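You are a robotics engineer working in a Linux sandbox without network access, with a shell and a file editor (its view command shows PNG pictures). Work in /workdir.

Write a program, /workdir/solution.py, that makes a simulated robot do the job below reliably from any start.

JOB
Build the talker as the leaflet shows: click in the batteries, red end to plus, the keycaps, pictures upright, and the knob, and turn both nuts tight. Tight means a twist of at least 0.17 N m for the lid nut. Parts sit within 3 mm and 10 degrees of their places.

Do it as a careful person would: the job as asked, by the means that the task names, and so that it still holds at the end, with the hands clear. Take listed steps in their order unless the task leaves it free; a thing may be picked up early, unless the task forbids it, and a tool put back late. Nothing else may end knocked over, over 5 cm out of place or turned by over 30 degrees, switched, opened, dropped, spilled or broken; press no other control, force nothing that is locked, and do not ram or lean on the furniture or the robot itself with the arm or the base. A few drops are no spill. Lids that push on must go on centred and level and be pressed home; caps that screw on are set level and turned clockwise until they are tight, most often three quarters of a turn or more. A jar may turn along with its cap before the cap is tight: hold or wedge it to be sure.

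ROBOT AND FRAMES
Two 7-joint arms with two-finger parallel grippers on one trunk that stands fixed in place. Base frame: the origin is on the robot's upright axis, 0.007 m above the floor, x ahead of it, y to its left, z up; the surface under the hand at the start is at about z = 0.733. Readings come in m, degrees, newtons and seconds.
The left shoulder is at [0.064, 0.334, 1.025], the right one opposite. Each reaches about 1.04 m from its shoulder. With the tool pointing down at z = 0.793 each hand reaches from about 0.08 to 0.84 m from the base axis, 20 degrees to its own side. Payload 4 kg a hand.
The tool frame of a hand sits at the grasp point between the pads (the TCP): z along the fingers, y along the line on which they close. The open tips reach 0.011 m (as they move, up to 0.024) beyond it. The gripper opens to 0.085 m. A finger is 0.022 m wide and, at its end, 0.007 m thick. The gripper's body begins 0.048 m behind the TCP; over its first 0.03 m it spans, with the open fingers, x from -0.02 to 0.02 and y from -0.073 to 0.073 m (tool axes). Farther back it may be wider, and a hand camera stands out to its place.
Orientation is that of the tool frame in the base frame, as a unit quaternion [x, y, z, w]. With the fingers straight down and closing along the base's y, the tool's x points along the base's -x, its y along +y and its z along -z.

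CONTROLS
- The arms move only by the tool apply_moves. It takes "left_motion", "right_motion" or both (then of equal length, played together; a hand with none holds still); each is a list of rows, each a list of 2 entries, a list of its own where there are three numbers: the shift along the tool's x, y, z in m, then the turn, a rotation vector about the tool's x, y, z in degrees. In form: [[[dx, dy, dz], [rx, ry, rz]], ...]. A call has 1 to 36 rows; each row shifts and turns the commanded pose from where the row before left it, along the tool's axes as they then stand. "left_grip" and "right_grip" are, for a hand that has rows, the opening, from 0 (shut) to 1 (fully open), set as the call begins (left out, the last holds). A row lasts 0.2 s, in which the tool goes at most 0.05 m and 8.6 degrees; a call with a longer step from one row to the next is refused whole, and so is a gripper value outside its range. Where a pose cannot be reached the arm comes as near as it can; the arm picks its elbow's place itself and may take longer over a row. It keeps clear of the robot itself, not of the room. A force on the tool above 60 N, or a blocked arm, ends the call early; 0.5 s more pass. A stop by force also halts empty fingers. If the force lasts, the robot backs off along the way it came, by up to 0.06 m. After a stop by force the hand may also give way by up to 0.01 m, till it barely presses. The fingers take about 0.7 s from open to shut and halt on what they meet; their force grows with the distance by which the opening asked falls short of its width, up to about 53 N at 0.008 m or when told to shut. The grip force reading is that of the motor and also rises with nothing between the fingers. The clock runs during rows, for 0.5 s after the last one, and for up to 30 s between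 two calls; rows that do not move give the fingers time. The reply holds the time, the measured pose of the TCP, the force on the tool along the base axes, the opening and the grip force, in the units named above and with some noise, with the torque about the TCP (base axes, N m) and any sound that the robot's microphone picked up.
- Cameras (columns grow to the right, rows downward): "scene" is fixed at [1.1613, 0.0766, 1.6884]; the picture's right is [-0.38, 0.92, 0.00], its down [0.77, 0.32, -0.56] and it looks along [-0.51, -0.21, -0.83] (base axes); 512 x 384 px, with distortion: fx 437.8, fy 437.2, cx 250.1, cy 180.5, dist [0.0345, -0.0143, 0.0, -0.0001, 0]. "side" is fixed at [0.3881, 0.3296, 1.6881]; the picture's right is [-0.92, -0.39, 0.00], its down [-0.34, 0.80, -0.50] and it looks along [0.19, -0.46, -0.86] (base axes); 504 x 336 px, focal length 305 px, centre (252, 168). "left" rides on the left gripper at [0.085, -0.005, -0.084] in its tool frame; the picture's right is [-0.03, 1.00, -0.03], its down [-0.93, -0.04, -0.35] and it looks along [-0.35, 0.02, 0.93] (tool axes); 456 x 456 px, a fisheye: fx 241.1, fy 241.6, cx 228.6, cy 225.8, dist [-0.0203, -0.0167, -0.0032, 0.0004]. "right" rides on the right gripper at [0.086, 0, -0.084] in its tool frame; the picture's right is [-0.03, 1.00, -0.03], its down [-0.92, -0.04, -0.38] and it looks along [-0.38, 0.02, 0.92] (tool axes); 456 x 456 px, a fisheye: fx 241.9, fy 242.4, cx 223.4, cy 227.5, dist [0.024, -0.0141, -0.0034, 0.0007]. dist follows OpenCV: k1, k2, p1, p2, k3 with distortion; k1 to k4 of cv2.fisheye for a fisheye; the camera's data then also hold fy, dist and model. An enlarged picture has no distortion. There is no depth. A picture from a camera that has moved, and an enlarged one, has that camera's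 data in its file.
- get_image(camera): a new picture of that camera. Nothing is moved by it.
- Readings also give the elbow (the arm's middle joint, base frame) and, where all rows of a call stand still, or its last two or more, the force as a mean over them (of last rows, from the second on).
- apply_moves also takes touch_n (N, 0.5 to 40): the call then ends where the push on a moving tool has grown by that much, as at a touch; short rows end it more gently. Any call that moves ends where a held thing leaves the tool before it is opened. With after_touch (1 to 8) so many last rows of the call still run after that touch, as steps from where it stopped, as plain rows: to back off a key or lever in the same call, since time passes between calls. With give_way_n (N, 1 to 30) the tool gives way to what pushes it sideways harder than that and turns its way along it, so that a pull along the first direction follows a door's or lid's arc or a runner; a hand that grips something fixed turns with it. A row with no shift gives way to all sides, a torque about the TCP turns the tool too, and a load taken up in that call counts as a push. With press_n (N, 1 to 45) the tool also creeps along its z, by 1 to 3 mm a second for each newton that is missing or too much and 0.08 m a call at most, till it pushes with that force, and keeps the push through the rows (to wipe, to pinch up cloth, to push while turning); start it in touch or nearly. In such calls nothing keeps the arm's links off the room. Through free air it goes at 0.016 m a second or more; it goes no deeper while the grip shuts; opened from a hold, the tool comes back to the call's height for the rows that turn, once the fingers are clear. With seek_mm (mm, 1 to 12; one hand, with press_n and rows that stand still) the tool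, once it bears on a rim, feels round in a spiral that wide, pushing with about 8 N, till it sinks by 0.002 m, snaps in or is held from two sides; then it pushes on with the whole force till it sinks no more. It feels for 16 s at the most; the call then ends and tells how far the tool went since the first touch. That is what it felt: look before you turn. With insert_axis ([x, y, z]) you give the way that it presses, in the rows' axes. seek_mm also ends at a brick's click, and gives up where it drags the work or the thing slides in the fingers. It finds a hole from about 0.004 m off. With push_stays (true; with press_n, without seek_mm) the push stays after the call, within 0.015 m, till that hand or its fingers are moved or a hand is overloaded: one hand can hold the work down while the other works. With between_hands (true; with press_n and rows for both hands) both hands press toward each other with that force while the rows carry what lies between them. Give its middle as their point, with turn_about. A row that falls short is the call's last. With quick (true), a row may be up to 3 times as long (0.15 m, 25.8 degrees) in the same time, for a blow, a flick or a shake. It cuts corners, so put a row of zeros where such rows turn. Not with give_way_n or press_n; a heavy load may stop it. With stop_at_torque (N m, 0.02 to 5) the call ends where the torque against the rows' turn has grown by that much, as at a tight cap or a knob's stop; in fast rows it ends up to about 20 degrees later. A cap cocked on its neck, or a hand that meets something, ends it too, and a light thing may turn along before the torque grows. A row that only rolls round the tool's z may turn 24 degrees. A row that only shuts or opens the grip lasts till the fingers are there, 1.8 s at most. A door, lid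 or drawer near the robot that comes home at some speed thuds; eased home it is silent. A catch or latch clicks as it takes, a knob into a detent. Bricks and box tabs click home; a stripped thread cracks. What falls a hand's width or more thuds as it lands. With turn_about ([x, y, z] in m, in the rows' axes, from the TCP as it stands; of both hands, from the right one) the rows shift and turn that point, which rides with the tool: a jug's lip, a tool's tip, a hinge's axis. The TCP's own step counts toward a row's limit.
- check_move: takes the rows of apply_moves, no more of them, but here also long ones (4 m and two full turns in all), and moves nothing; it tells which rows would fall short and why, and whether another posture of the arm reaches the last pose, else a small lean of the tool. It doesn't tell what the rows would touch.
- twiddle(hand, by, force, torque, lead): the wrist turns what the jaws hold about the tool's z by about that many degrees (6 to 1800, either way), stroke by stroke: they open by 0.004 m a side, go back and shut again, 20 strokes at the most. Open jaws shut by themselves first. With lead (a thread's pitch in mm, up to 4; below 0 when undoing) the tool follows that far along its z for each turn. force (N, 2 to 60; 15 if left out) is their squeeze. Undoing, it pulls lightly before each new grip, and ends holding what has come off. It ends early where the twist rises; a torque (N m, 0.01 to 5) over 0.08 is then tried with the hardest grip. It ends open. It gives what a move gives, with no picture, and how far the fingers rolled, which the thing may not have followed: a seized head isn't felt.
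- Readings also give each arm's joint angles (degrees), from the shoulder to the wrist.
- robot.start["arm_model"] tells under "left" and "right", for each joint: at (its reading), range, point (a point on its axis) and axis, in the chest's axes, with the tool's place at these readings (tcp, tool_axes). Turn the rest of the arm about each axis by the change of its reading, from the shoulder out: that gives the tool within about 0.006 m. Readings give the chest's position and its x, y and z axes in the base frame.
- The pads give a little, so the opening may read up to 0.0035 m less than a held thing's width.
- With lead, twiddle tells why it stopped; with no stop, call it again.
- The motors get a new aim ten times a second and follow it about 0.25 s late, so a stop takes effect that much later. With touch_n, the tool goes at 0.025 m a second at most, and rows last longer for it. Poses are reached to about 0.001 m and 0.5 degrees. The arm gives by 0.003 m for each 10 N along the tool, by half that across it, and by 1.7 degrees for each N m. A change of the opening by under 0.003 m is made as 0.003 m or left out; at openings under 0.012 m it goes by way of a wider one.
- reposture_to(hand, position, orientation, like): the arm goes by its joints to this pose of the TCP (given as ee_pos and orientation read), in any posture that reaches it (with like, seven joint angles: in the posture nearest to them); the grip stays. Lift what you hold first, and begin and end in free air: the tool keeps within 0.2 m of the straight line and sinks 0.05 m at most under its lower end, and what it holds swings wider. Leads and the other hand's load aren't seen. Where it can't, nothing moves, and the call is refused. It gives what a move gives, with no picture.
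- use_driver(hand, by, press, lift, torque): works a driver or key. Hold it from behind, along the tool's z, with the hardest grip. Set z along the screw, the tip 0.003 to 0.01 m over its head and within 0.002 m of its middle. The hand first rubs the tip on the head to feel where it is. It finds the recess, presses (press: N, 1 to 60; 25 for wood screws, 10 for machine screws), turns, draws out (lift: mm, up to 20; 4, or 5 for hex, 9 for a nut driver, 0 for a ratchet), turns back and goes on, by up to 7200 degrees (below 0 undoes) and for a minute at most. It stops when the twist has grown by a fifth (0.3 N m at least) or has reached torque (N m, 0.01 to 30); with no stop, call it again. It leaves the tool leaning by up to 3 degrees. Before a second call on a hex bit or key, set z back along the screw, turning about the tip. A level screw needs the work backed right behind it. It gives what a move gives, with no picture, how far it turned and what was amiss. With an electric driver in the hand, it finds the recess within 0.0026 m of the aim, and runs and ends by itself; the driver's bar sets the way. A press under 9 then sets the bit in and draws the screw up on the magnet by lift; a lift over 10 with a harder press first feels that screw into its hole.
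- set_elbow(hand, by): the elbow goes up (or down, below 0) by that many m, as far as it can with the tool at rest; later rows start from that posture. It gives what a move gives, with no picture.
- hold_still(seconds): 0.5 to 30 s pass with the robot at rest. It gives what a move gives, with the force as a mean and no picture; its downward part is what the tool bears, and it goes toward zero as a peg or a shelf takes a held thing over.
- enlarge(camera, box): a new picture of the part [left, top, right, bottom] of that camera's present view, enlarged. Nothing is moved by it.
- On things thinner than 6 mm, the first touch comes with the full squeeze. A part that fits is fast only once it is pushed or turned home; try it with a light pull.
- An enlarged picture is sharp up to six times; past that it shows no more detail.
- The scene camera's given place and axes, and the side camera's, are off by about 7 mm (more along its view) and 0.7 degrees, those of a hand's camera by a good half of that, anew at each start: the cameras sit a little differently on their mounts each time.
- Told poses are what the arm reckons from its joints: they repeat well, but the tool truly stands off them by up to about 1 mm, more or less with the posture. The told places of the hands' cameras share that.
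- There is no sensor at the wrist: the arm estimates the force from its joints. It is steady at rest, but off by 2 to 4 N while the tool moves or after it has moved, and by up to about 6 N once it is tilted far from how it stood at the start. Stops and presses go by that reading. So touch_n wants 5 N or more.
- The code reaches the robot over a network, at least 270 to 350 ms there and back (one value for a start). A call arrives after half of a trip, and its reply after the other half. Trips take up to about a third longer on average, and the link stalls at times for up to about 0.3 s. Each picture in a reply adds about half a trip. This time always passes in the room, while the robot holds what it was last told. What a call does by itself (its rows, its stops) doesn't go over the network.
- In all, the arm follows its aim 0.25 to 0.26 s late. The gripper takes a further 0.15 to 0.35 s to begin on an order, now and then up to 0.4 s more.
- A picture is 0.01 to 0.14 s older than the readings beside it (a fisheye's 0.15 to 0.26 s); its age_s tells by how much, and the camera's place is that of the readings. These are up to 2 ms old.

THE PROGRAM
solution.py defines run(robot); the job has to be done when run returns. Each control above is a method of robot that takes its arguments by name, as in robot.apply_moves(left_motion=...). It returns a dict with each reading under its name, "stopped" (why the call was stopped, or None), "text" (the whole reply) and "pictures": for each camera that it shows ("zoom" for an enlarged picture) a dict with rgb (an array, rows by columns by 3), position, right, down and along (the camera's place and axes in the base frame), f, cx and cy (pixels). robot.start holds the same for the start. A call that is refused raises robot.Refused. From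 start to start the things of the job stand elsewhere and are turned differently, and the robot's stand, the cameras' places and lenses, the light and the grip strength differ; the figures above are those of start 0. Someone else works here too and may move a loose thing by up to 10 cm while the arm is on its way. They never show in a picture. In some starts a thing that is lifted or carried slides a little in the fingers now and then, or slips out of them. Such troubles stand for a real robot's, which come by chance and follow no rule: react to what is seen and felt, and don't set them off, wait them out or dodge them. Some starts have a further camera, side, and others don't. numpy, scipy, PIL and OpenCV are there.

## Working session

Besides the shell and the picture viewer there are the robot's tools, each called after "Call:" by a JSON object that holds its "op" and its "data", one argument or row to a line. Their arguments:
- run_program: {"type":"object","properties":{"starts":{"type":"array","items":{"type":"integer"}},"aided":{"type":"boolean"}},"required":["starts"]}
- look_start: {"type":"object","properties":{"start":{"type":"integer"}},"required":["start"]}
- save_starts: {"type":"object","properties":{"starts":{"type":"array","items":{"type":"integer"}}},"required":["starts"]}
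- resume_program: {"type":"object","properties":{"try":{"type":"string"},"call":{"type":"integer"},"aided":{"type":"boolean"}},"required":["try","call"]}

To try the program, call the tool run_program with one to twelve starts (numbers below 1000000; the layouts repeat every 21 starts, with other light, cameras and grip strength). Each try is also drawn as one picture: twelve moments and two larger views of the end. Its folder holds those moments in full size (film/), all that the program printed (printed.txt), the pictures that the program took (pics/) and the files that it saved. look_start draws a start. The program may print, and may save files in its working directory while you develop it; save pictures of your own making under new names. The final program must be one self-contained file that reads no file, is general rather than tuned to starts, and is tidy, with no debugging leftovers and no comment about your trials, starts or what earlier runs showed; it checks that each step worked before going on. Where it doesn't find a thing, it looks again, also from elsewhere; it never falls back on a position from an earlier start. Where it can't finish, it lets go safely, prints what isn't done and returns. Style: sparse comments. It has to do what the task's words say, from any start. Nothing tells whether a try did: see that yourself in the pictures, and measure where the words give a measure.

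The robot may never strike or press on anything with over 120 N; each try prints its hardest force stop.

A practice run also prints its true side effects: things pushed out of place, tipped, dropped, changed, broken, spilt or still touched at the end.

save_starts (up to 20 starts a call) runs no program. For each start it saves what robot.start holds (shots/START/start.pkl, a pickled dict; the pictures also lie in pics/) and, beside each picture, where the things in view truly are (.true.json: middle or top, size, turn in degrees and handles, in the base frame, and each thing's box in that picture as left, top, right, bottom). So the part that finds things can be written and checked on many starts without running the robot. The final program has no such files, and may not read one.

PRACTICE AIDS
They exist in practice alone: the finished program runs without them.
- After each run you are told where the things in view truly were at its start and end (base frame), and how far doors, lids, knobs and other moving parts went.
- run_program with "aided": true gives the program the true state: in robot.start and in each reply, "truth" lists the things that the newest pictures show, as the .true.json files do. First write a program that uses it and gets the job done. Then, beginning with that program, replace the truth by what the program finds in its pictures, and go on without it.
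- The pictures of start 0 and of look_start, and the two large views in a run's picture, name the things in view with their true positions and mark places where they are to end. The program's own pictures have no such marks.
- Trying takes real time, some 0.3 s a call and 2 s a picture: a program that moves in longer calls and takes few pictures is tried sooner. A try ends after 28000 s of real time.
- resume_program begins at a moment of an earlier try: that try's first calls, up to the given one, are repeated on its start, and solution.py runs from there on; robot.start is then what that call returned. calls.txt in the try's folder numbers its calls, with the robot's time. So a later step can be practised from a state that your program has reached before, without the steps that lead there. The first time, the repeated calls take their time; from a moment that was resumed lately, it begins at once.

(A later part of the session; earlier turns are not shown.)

```bash
cd /workdir && ls && ls src dev runs && cat src/10_geometry.py src/20_shapes.py
```

```text
build.py
dev
kin.py
lib0.py
mont.py
pics
runs
shots
solution.py
src
start0
tab.py
dev:
cal.py
cal2.py
case0.pkl
case1.pkl
case2.pkl
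dbg.py
fix.pkl
fix0.py
icons.pkl
lg.sh
load.py
m1.py
m2.py
m3.py
m4.py
m5.py
m6.py
m7.py
maps.py
maps2.py
meas.py
t1.py
x1.py
x2.py
x3.py

runs:
003_start0
004_start0
006_start0
007_start0
008_start2
009_start0
010_start0
011_start0
012_start0
013_start0
014_start0

src:
10_geometry.py
20_shapes.py
30_vision.py
40_arm.py
"""Builds the talker. Lengths are in mm, angles in degrees, poses are 4x4 matrices."""
import itertools

import cv2
import numpy as np
from numpy.linalg import inv, norm
from scipy import ndimage
from scipy.spatial.transform import Rotation


class Trouble(Exception):
    """A step did not work."""


# ---------------------------------------------------------------- geometry

UP = np.array([0.0, 0.0, 1.0])
FLIP = np.diag([1.0, -1.0, -1.0, 1.0])


def frame(place=(0, 0, 0), axes=None):
    pose = np.eye(4)
    pose[:3, 3] = place
    if axes is not None:
        pose[:3, :3] = axes
    return pose


def flat(x=0.0, y=0.0, z=0.0, yaw=0.0):
    c, s = np.cos(np.radians(yaw)), np.sin(np.radians(yaw))
    return np.array([[c, -s, 0, x], [s, c, 0, y], [0, 0, 1, z], [0, 0, 0, 1]])


def turned(x=0.0, y=0.0, z=0.0):
    return frame(axes=cv2.Rodrigues(np.radians([x, y, z]))[0])


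def nudge(six):
    return frame(six[:3]) @ turned(*six[3:])


def six_of(pose):
    return np.r_[pose[:3, 3], Rotation.from_matrix(pose[:3, :3]).as_rotvec(degrees=True)]


def moved(pose, points):
    return np.asarray(points, float) @ pose[:3, :3].T + pose[:3, 3]


def raised(pose, height):
    return flat(z=height) @ pose


def wrap(angle, period=360):
    return (angle + period / 2) % period - period / 2


def bearing(vector):
    return np.degrees(np.arctan2(vector[1], vector[0]))


def yaw_of(pose):
    return bearing(pose[:3, 0])


def tilt_of(pose):
    return np.degrees(np.arccos(np.clip(pose[2, 2], -1, 1)))


def unit(vectors):
    return vectors / (norm(vectors, axis=-1, keepdims=True) + 1e-12)


def block(x, y, width, depth, bottom, top):
    return np.array([[x - width / 2, y - depth / 2, bottom], [x + width / 2, y + depth / 2, top]])


def corners(box):
    return np.array(list(itertools.product(*box.T)))


def hidden(points, eye, boxes):
    """Tells for each point whether a box lies between it and the eye."""
    ray = eye - points + 1e-9
    out = np.zeros(len(points), bool)
    for low, high in boxes:
        a, b = (low - points) / ray, (high - points) / ray
        enter = np.maximum(np.minimum(a, b).max(1), 0.003)
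        out |= enter < np.minimum(np.maximum(a, b).min(1), 1)
    return out
# ---------------------------------------------------------------- shapes of the parts
# An edge sample is a place, a tangent and a shade: +1 where the side to the
# tangent's left is the brighter one, -1 where it is the darker, 0 where unknown.

def line(a, b, z, gap, shade=0):
    a, b = np.array([*a, z], float), np.array([*b, z], float)
    count = max(1, int(norm(b - a) / gap))
    share = (np.arange(count)[:, None] + 0.8) / (count + 0.6)
    return np.c_[a + share * (b - a), np.tile([*unit(b - a), shade], (count, 1))]


def polygon(points, z, gap, shade=0):
    sides = zip(points, np.roll(points, -1, 0))
    return np.vstack([line(a, b, z, gap, shade) for a, b in sides])


def oblong(x, y, width, depth, z, gap, shade=0, corner=0.0):
    points = np.array([(-1, -1), (1, -1), (1, 1), (-1, 1)]) * (width / 2, depth / 2) + (x, y)
    sides = [(a, b, corner * unit(b - a)) for a, b in zip(points, np.roll(points, -1, 0))]
    return np.vstack([line(a + cut, b - cut, z, gap, shade) for a, b, cut in sides])


def octagon(width, depth, cut, z, gap):
    x, y = width / 2, depth / 2
    half = np.array([(x - cut, -y), (x, cut - y), (x, y - cut), (x - cut, y)])
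    return polygon([*half, *-half], z, gap)


def circle(x, y, size, z, count, shade=0, flutes=0, swell=0.0):
    angle = (np.arange(count) + 0.5) * 2 * np.pi / count
    out = np.c_[np.cos(angle), np.sin(angle), 0 * angle]
    radius = (size / 2 + swell * np.cos(flutes * angle))[:, None]
    slope = (-swell * flutes * np.sin(flutes * angle))[:, None]
    tangent = unit(radius * np.cross(UP, out) + slope * out)
    return np.c_[radius * out + (x, y, z), tangent, np.full(count, shade)]


class Shape:
    """Edges to look for; marks are those that tell the part and its turn at a glance."""

    def __init__(self, size, face, marks, edges=(), solids=(), period=360):
        self.box = block(0, 0, size[0], size[1], 0, size[2])
        self.radius = size[0] / 2 if period < 90 else np.hypot(*size[:2]) / 2
        self.face, self.solids, self.period = face, list(solids), period
        self.marks, self.edges = np.vstack(marks), np.vstack([*marks, *edges])
        self.rest = 0.0

    def seen_from(self, eye, coarse=False):
        edges = self.marks if coarse else self.edges
        return edges[~hidden(edges[:, :3], eye, self.solids)]


class Cell(Shape):
    """A battery along x, red end ahead; its outline depends on the point of view."""

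    def __init__(self):
        super().__init__((50.5, 14.2, 14.2), 0.0, [np.zeros((0, 7))])
        self.rest = 7.1
        self.box[:, 2] -= self.rest

    def seen_from(self, eye, coarse=False):
        middle = np.arctan2(eye[2], eye[1])
        half = np.arccos(self.rest / max(np.hypot(eye[1], eye[2]), 8))
        rows = []
        for angle in (middle - half, middle + half):
            y, z = 6.73 * np.cos(angle), 6.73 * np.sin(angle)
            rows += [(x, y, z, 1, 0, 0, 0) for x in np.arange(-23, 23, 2.0)]
        arcs = [(10.35, 7.1, 0.75, 1), (23.0, 7.1, 0.75, 0)]
        arcs.append((-24.85, 6.45, 1.8, 0) if eye[0] < -45 else (-24.5, 7.1, 0.75, 0))
        if eye[0] > 45:
            arcs.append((24.85, 2.6, 1.9, 0))
        for x, radius, span, shade in arcs:
            for angle in middle + np.linspace(-span, span, 18) * half:
                c, s = np.cos(angle), np.sin(angle)
                rows.append((x, radius * c, radius * s, 0, -s, c, shade))
        return np.array(rows)


# Each key: its switch on the board, the shade of its picture, the picture's outline.
KEYS = {
    'more': ((-54, 25), -1, [(0, 13.2), (-9.1, 3.6), (-3.15, 3.6), (-3.15, -4.85), (3.15, -4.85),
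                             (3.15, 3.6), (9.1, 3.6)]),
    'drink': ((0, 25), 1, [(7.2, 13.5), (1.8, 13.2), (-0.1, 8.5), (-6.8, 8.5), (-4.4, -5.25),
                           (4.4, -5.25), (6.8, 8.5), (1.4, 8.5), (2.9, 11.9), (7.2, 12.2)]),
    'eat': ((54, 25), -1, [(8.7, 12.2), (7.4, 13.4), (-0.9, 5.2), (-0.2, 4.8), (-10.05, 4.8),
                           (-9.4, 1.1), (-7.2, -2.05), (-3.9, -4.15), (0, -4.9), (3.9, -4.15),
                           (7.2, -2.05), (9.4, 1.1), (10.05, 4.8), (1.3, 4.8)]),
    'yes': ((-54, -25), 1, [(10.6, 10.05), (7.8, 12.4), (-2.45, -0.05), (-7.3, 4.9), (-9.9, 2.35),
                            (-3.6, -4.1), (-1.0, -4.1)]),
    'no': ((0, -25), 1, [(-5.95, 12.45), (-8.45, 9.9), (-2.55, 4), (-8.45, -1.9), (-5.95, -4.45),
                         (0, 1.4), (5.95, -4.45), (8.45, -1.9), (2.55, 4), (8.45, 9.9),
                         (5.95, 12.45), (0, 6.6)]),
    'help': ((54, -25), -1, [(-2.85, 13.55), (-1.35, 0.8), (1.35, 0.8), (2.85, 13.55)]),
}
SWITCHES = [key[0] for key in KEYS.values()]
BOARD_Y = -30.0
WINDOWS = [(x, y + BOARD_Y) for x, y in SWITCHES]
SLOTS = [(-26.7, 58.0), (29.2, 58.0)]
STUDS = [(-94.0, -12.0), (94.0, -12.0)]
RING, SHAFT = (-78.8, 58.0), (80.0, 58.0)


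def keycap_shape(name):
    _, shade, picture = KEYS[name]
    marks = [polygon(1.007 * np.array(picture), 16, 0.7, shade),
             oblong(0, 0, 36.1, 36.1, 14.25, 3, corner=3.5)]
    if name == 'help':
        marks.append(circle(0, -3.25, 4.8, 16, 20, shade))
    edges = [oblong(0, 0, 33.1, 33.1, 15.9, 2.5, corner=2.5),
             oblong(0, 0, 41.1, 41.1, 1.45, 2.5, corner=2.5)]
    return Shape((41, 41, 16), 16, marks, edges, [block(0, 0, 35.8, 35.8, 0, 14.2),
                                                  block(0, 0, 33, 33, 0, 15.8)])


def case_shape():
    arm, bar = 3.85, 1.25
    plus = np.array([(arm, -bar), (arm, bar), (bar, bar), (bar, arm), (-bar, arm), (-bar, bar),
                     (-arm, bar), (-arm, -bar), (-bar, -bar), (-bar, -arm), (bar, -arm), (bar, -bar)])
    marks = [octagon(215.8, 179.8, 7.05, 13, 5), oblong(0, 0, 208.5, 172.5, 13, 6, corner=8),
             oblong(0, 0, 208.5, 172.5, 6.25, 6, corner=8),
             circle(*RING, 28.9, 12.6, 20), oblong(*SHAFT, 17.6, 17.6, 21.8, 2, corner=1),
             oblong(1.1, 58, 111.2, 21.6, 10.35, 4, -1, corner=1)]
    edges = [circle(x, y, 9.3, 11.6, 10) for x in (-72, 72) for y in (12, -72)]
    for x, y in SLOTS:
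        edges += [oblong(x - 18.65, y, 7.7, 2.5, 10.35, 1.2, 1),
                  polygon(plus + (x + 18.65, y), 10.35, 2)]
    edges.append(circle(*SHAFT, 3.5, 43, 10))
    solids = [block(*SHAFT, 17.6, 17.6, 0, 21.6), block(*SHAFT, 6, 6, 0, 42.8)]
    for side, stud in zip((-1, 1), STUDS):
        edges += [circle(*stud, 11.9, 27.5, 16), circle(*stud, 4.05, 40.2, 10)]
        solids += [block(*stud, 11, 11, 0, 27.3), block(*stud, 6, 6, 0, 40),
                   block(side * 106.1, 0, 3.4, 180, 0, 12.8), block(0, side * 88.1, 216, 3.4, 0, 12.8)]
    solids += [block(x, 58, width, 20, 0, 21) for x, width in ((-54, 3), (1.2, 5), (56.5, 3))]
    return Shape((216, 180, 43), 13, marks, edges, solids)


def board_shape():
    marks = [oblong(0, 0, 160, 100, 2, 8, corner=4), oblong(27, 0, 14, 14, 2.6, 1.5),
             circle(-27, 0, 6, 2, 14), circle(27, 38, 6, 2, 14)]
    edges, solids = [], []
    for x, y in SWITCHES:
        marks += [oblong(x, y, 28.1, 28.1, 2, 4, corner=4), oblong(x, y, 6.2, 6.2, 18.2, 3, 1)]
        edges.append(oblong(x, y, 15.6, 15.6, 11.8, 4, corner=1))
        solids += [block(x, y, 15.6, 15.6, 0, 11.8), block(x, y, 6.2, 6.2, 0, 18.2)]
    return Shape((160, 100, 19), 2, marks, edges, solids)


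def lid_shape():
    grille = [(i, j) for i in range(-3, 4) for j in range(-3, 4) if i * i + j * j in (0, 8, 9)]
    marks = [oblong(0, 0, 215.4, 179.5, 19.6, 8, corner=9), circle(*SHAFT, 8.3, 19.6, 16, -1),
             oblong(0, 28, 76, 14, 36.4, 3, corner=4)]
    marks += [oblong(x, y, 38.3, 38.3, 19.6, 5, corner=1) for x, y in WINDOWS]
    edges = [circle(x, y, 6.7, 19.6, 12) for x, y in STUDS]
    edges += [circle(-79 + 5.4 * i, 58 + 5.4 * j, 2.8, 19.6, 4, -1) for i, j in grille]
    return Shape((216, 180, 38), 19.6, marks, edges, [block(0, 28, 75.6, 13.6, 0, 36.6)])


CASE, BOARD, LID, CELL = case_shape(), board_shape(), lid_shape(), Cell()
KEYCAPS = {name: keycap_shape(name) for name in KEYS}
SPEAKER = Shape((38, 38, 21), 21, [circle(0, 0, 33.85, 21, 60, -1), circle(0, 0, 38, 20.3, 30)],
                period=0)
NUT = Shape((24, 24, 12), 12, [circle(0, 0, 23.05, 11.9, 72, 0, 18, 0.35),
                               circle(0, 0, 6.6, 12, 28)], period=20)
KNOB = Shape((26, 26, 17), 17, [circle(0, 0, 23.7, 17, 72, 0, 12, 0.45),
                                circle(0, 0, 25.0, 16.3, 72, 0, 12, 0.45)], period=30)
```

```bash
cd /workdir && cat src/30_vision.py src/40_arm.py
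```

```text
# ---------------------------------------------------------------- fitting shapes to pictures

LYING = (5, 5, 1.0, 0.05, 0.05, 10)
LOOSE = (5, 5, 3.0, 3, 3, 10)


class View:
    """An enlarged picture with its camera; screens are (pose, boxes) that hide things in it."""

    def __init__(self, picture, mount_error, screens=()):
        self.told = camera_pose(picture)
        self.pose = self.told @ mount_error
        self.focal = picture['f']
        self.centre = np.array([picture['cx'], picture['cy']]) - 0.5
        self.rgb = np.asarray(picture['rgb'], np.uint8)
        self.size = np.array(self.rgb.shape[1::-1])
        self.screens = list(screens)
        self.image = cv2.GaussianBlur(16 * np.sqrt(self.rgb + np.float32(10)), (0, 0), 0.9)
        self.grain = np.median(norm(np.diff(self.image[::4], axis=1), axis=2))

    @property
    def eye(self):
        return self.pose[:3, 3]

    def project(self, points):
        local = (points - self.eye) @ self.pose[:3, :3]
        return local[..., :2] / np.maximum(local[..., 2:], 1) * self.focal + self.centre

    def pixel_size(self, point):
        return abs((point - self.eye) @ self.pose[:3, 2]) / self.focal

    def shows(self, points):
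        spots = self.project(points)
        clear = ((spots > 3) & (spots < self.size - 4)).all(1)
        for pose, boxes in self.screens:
            clear &= ~hidden(moved(inv(pose), points), moved(inv(pose), self.eye), boxes)
        return clear

    def flatten(self, points, image):
        """Samples the image at a grid of points; also tells which of them are in clear view."""
        clear = np.zeros(self.rgb.shape[:2], np.uint8)
        clear[2:-2, 2:-2] = 1
        for pose, boxes in self.screens:
            for box in boxes:
                hull = cv2.convexHull(self.project(moved(pose, corners(box))).astype(np.int32))
                cv2.fillConvexPoly(clear, hull, 0)
        spots = self.project(points).astype(np.float32)
        return (cv2.remap(image, spots, None, cv2.INTER_LINEAR, borderMode=cv2.BORDER_REPLICATE),
                cv2.remap(clear, spots, None, cv2.INTER_NEAREST) > 0)

    def edge_field(self, plane, half, step):
        """Edge directions on a plane: two channels without their sense, two from dark to bright."""
        ticks = np.arange(-half, half + 1) * step
        x, y = np.meshgrid(ticks, ticks)
        ratio = step / self.pixel_size(plane[:3, 3])
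        image = cv2.GaussianBlur(self.image, (0, 0), ratio / 2) if ratio > 1.5 else self.image
        patch, clear = self.flatten(moved(plane, np.dstack([x, y, 0 * x])), image)
        gy, gx = np.gradient(patch, axis=(0, 1))
        power = (gx * gx + gy * gy).sum(2)
        floor = max(9 * np.median(power), 2.0 * min(ratio, 3)) + 0.15 * cv2.dilate(power, np.ones((5, 5)))
        lx, ly = gx.sum(2), gy.sum(2)
        length = np.sqrt(lx * lx + ly * ly + 3 * floor)
        field = np.dstack([(gx * gx - gy * gy).sum(2) / (power + floor),
                           2 * (gx * gy).sum(2) / (power + floor), lx / length, ly / length])
        return (field * clear[..., None]).astype(np.float32)

    def search(self, shape, guess, reach, turns, step, coarse=True):
        """Slides and turns the shape in its own plane; gives the best score and pose."""
        plane = guess @ flat(z=shape.face)
        half, slide = int(1.25 * shape.radius / step) + 2, int(np.ceil(reach / step))
        field = self.edge_field(plane, half + slide, step)
        eye = moved(inv(plane), self.eye)
        best = (-1.0, guess)
        for turn in turns:
            pose = guess @ flat(yaw=turn)
            edges = shape.seen_from(moved(inv(pose), self.eye), coarse)
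            if len(edges) < 12:
                continue
            points = moved(inv(plane) @ pose, [edges[:, :3], edges[:, :3] + 0.1 * edges[:, 3:6]])
            points = eye[:2] + (points[..., :2] - eye[:2]) * eye[2] / (eye[2] - points[..., 2:])
            tx, ty = unit(points[1] - points[0]).T
            shade = edges[:, 6]
            weights = np.c_[(ty * ty - tx * tx) * (shade == 0), -2 * tx * ty * (shade == 0),
                            -ty * shade, tx * shade]
            cells = np.clip(np.rint(points[0] / step).astype(int) + half, 0, 2 * half)
            stamp = np.zeros((2 * half + 1, 2 * half + 1, 4), np.float32)
            np.add.at(stamp, (cells[:, 1], cells[:, 0]), weights / len(edges))
            _, score, _, cell = cv2.minMaxLoc(cv2.matchTemplate(field, stamp, cv2.TM_CCORR))
            if score > best[0]:
                best = (score, guess @ flat(*(np.array(cell) - slide) * step, 0, turn))
        return best

    def match(self, shape, pose, reach):
        """Pairs the shape's visible edge samples with the nearest edges in the picture."""
        edges = shape.seen_from(moved(inv(pose), self.eye))
        edges = edges[self.shows(moved(pose, edges[:, :3]))]
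        if len(edges) < 12:
            return np.zeros((0, 3)), np.zeros((0, 2)), np.zeros((0, 2)), 12
        spots = self.project(moved(pose, edges[:, :3]))
        along = unit(self.project(moved(pose, edges[:, :3] + 0.1 * edges[:, 3:6])) - spots)
        across = np.c_[along[:, 1], -along[:, 0]]
        ticks = np.arange(-reach - 1, reach + 1.1, 0.5)
        probes = spots[:, None] + ticks[:, None] * across[:, None]
        profile = sum(cv2.remap(self.image, (probes + side * along[:, None]).astype(np.float32), None,
                                cv2.INTER_CUBIC, borderMode=cv2.BORDER_REPLICATE)
                      for side in (-1.5, 0, 1.5)) / 3
        slope = profile[:, 2:] - profile[:, :-2]
        strength = norm(slope, axis=2) * (slope.sum(2) * edges[:, 6:] >= 0)
        before, here, after = strength[:, :-2], strength[:, 1:-1], strength[:, 2:]
        least = max(1.5, 2.5 * self.grain)
        merit = np.minimum(here, 5 * least) * np.exp(-1.4 * (ticks[2:-2] / reach) ** 2)
        merit *= (here >= before) & (here > after) & (here > least)
        found = merit.max(1) > 0
        pick = np.arange(len(edges)), merit.argmax(1)
        bend = before[pick] - 2 * here[pick] + after[pick] - 1e-6
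        offset = ticks[2:-2][pick[1]] + 0.25 * (before[pick] - after[pick]) / bend
        targets = spots + across * offset[:, None]
        return edges[found, :3], targets[found], across[found], len(edges)

    def refine(self, shape, guess, slack, reaches=(4, 2.5, 2)):
        """Gives the share of the visible edges that fit, and the fitted pose."""
        pivot = flat(z=shape.face)
        change = np.zeros(6)

        def pose_of(six):
            return guess @ pivot @ nudge(six) @ inv(pivot)

        for reach in reaches:
            points, targets, across, count = self.match(shape, pose_of(change), reach)
            if len(points) < 10:
                return 0.0, guess

            def misfit(six):
                return ((self.project(moved(pose_of(six), points)) - targets) * across).sum(1)

            change = robust_fit(misfit, change, slack, reach / 3)
        return (abs(misfit(change)) < 1.0).sum() / count, pose_of(change)

    def locate(self, shape, guess, reach, swing, slack=LYING):
        """Finds the shape within reach and swing of a guess; gives the fit's share and the pose."""
        pixel = self.pixel_size(guess[:3, 3])
        step = max(shape.radius / (32 if shape.radius < 50 else 80), pixel)
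        swing = min(swing, shape.period / 2)
        pose = guess
        for coarse in (True, False):
            angle = np.degrees(1.8 * step / shape.radius)
            turns = np.linspace(-swing, swing, 2 * int(np.ceil(swing / angle)) + 1)
            _, pose = self.search(shape, pose, reach, turns, step, coarse)
            reach, step = 3 * step, max(step / 3, pixel)
            swing = min(swing, angle) if shape.period > 90 else swing
        return max((self.refine(shape, start, slack) for start in (pose, guess)), key=lambda fit: fit[0])


def camera_pose(picture):
    axes = np.array([picture['right'], picture['down'], picture['along']]).T
    return frame(np.array(picture['position']) * 1000, Rotation.from_matrix(axes).as_matrix())


def robust_fit(misfit, start, slack, scale):
    """Gauss-Newton steps that discount outliers; slack is each unknown's expected size."""
    values, prior = np.array(start, float), 1 / np.square(np.array(slack, float))
    for _ in range(4):
        error = misfit(values)
        slopes = np.array([(misfit(values + 1e-3 * axis) - error) * 1e3
                           for axis in np.eye(len(values))])
        weighted = slopes / (1 + (error / scale) ** 2) ** 2
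        values -= np.linalg.solve(weighted @ slopes.T + np.diag(prior),
                                  weighted @ error + prior * values)
    return values


def fit_mount(sightings, shape):
    """From fits of one still shape in several views: the camera's mount error and the pose."""
    matches = [(view, *view.match(shape, pose, 2)[:3]) for view, pose in sightings]
    first = sightings[0][1]
    guess = flat(*first[:3, 3], yaw_of(first))

    def misfit(values):
        errors = []
        for (view, points, targets, across), sag in zip(matches, values[12:].reshape(-1, 3)):
            view.pose = frame(sag) @ view.told @ nudge(values[:6])
            spots = view.project(moved(guess @ nudge(values[6:12]), points))
            errors.append(((spots - targets) * across).sum(1))
        return np.concatenate(errors)

    slack = [4, 4, 4, 0.5, 0.5, 0.5, 20, 20, 20, 0.05, 0.05, 5] + [0.25] * 3 * len(matches)
    values = np.zeros(len(slack))
    for scale in (100, 3, 0.7):
        values = robust_fit(misfit, values, slack, scale)
    return nudge(values[:6]), guess @ nudge(values[6:12]), abs(values[12:]).max()
# ---------------------------------------------------------------- the arms

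UPPER_ARM, FOREARM, HAND = 420.8, 314.4, 309.5
OPEN = 85.0
STILL = [[0, 0, 0], [0, 0, 0]]


def tool(place, spin, tilt=0.0):
    """Fingers down and camera toward spin, then the fingers tilted toward the camera's side."""
    return flat(*place, spin) @ FLIP @ turned(y=tilt)


def lean_and_spin(pose):
    lean = unit(np.cross(pose[:3, 2], UP)) * (180 - tilt_of(pose))
    return lean, yaw_of(turned(*-lean) @ pose)


def tip_depth(width):
    return np.sqrt(57.5 ** 2 - (width / 2 - 5.5) ** 2) - 33


def finger_boxes(width):
    half, tip = width / 2, tip_depth(width)
    boxes = [block(0, 0, 40, width + 62, -80, tip - 52)]
    for side in (-1, 1):
        boxes += [block(0, side * (half + 3.5), 22, 7, tip - 7, tip),
                  block(0, side * (half + 7), 22, 14, tip - 39, tip - 7),
                  block(0, side * (half + 16), 30, 32, tip - 52, tip - 37)]
    return boxes


def fisheye_spots(picture, camera, points):
    local = moved(inv(camera), points)
    off = np.hypot(local[..., 0], local[..., 1]) + 1e-9
    angle = np.arctan2(off, local[..., 2])
    bent = angle * np.polyval([*picture['dist'][::-1], 1], angle ** 2)
    return (local[..., :2] * (bent / off)[..., None] * (picture['f'], picture['fy'])
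            + (picture['cx'], picture['cy']))


class Arm:
    def __init__(self, robot, side):
        self.robot, self.side = robot, side
        self.sign = 1 if side == 'right' else -1
        self.shoulder = 1000 * np.array(robot.start['chest position']) + (60, -330 * self.sign, 0)
        self.read(robot.start)
        self.aim = self.pose
        self.lens = robot.get_image(camera=side)['pictures'][side]
        self.mount = inv(self.pose) @ camera_pose(self.lens)
        self.mount_error = np.eye(4)
        self.load = []

    def read(self, reply):
        def reading(name):
            return np.array(reply[f'{self.side}_{name}'])

        self.pose = frame(1000 * reading('ee_pos'), Rotation.from_quat(reading('orientation')).as_matrix())
        self.width = 1000 * float(reading('width'))
        self.force, self.torque = reading('ft_force'), reading('wrist_torque')
        self.joints = reading('joint angles')
        return reply

    def heading(self, point):
        return bearing(point[:2] - self.shoulder[:2])

    def posture(self, pose, stretch=720):
        """The joint angles for a pose with the elbow straight up, or None if out of reach."""
        wrist = pose[:3, 3] - HAND * pose[:3, 2] - self.shoulder
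        if not 330 < norm(wrist) < stretch or wrist[0] < 150:
            return None
        elbow = np.arccos((wrist @ wrist - UPPER_ARM ** 2 - FOREARM ** 2) / (2 * UPPER_ARM * FOREARM))
        lift = (np.arctan2(norm(wrist[:2]), wrist[2])
                - np.arctan2(FOREARM * np.sin(elbow), UPPER_ARM + FOREARM * np.cos(elbow)))
        swing, lift, elbow = bearing(wrist), np.degrees(lift), np.degrees(elbow)
        rest = turned(y=-lift - elbow) @ flat(yaw=-swing) @ pose
        twist, bend, roll = bearing(rest[:2, 2]), tilt_of(rest), bearing(rest[2, :2])
        if abs(twist) > 75 or not 12 < bend < 112 or abs(roll) > 160:
            return None
        return np.array([self.sign * swing, lift, 0, elbow, -self.sign * twist, bend, self.sign * roll])

    def reaches(self, *poses):
        return all(self.posture(pose) is not None for pose in poses)

    def reposture(self, pose):
        self.read(self.robot.reposture_to(
            hand=self.side, position=list(pose[:3, 3] / 1000), like=list(self.posture(pose)),
            orientation=list(Rotation.from_matrix(pose[:3, :3]).as_quat())))
        self.aim = self.pose

    def steps(self, start, end, speed):
        """Poses from start to end, turning the way that keeps the wrist off its stop."""
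        ends = []
        for pose in (start, end):
            lean, spin = lean_and_spin(pose)
            heading = self.heading(pose[:3, 3] - HAND * pose[:3, 2])
            ends.append([*pose[:3, 3], *lean, heading + wrap(spin - heading)])
        way = np.subtract(ends[1], ends[0])
        count = int(max(5 * norm(way[:3]) / speed, (norm(way[3:6]) + abs(way[6])) / 8.4)) + 1
        return [frame(step[:3]) @ turned(*step[3:6]) @ flat(yaw=step[6]) @ FLIP
                for step in np.linspace(*ends, count + 1)[1:]]

    def play(self, rows, width=None, **options):
        options[f'{self.side}_motion'] = rows
        if width is not None:
            options[f'{self.side}_grip'] = float(np.clip(width / OPEN, 0, 1))
        reply = self.read(self.robot.apply_moves(**options))
        lag = six_of(inv(self.aim) @ self.pose)
        lost = reply['stopped'] or 'press_n' in options or norm(lag[:3]) > 3 or norm(lag[3:]) > 2
        self.aim = self.pose if lost else self.aim @ nudge(0.25 * lag)
        return reply

    def move(self, *targets, speed=240, rest=1, **options):
        poses = [self.aim]
        for target in targets:
            poses += self.steps(poses[-1], target, speed)
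        poses += [poses[-1]] * rest
        for first in range(0, len(poses) - 1, 36):
            part = poses[first:first + 37]
            rows = [six_of(inv(a) @ b) for a, b in zip(part, part[1:])]
            self.aim = part[-1]
            reply = self.play([[list(row[:3] / 1000), list(row[3:])] for row in rows], **options)
            if reply['stopped']:
                break
        return reply

    def go(self, *targets, **options):
        """A move through free air, which has to arrive."""
        stopped = self.move(*targets, **options)['stopped']
        if stopped or norm(self.pose[:3, 3] - targets[-1][:3, 3]) > 15:
            raise Trouble(f'the {self.side} hand did not arrive: {stopped}')

    def settle(self, target, within=0.5):
        for _ in range(3):
            if norm(self.pose[:2, 3] - target[:2, 3]) < within:
                break
            self.go(target, rest=0)

    def grip(self, width):
        return self.play([STILL], width)

    def screens(self):
        return [(self.pose, finger_boxes(self.width))] + [
            (self.pose @ held, [box]) for held, box in self.load]

    def look(self, point, radius):
        """An enlarged picture of a ball in space, or None if it is out of view."""
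        camera = self.pose @ self.mount @ self.mount_error
        ray = unit(point - camera[:3, 3])
        side = unit(np.cross(ray, camera[:3, 1]))
        rim = point + radius * np.array([side, -side, np.cross(ray, side), np.cross(side, ray)])
        spots = fisheye_spots(self.lens, camera, rim)
        size = self.lens['rgb'].shape[0]
        half = int(np.clip(np.ptp(spots, axis=0).max() / 2, size / 12, size / 3))
        left, top = np.clip(spots.mean(0), half + 20, size - half - 20).astype(int) - half
        box = [int(edge) for edge in (left, top, left + 2 * half, top + 2 * half)]
        picture = self.robot.enlarge(camera=self.side, box=box)['pictures']['zoom']
        return View(picture, self.mount_error, self.screens())

    def viewpoint(self, point, distance, spin, tilt):
        """The tool pose whose camera looks at the point from that distance."""
        pose = tool((0, 0, 0), spin, tilt)
        return frame(point - moved(pose @ self.mount, (0, 0, distance))) @ pose
```

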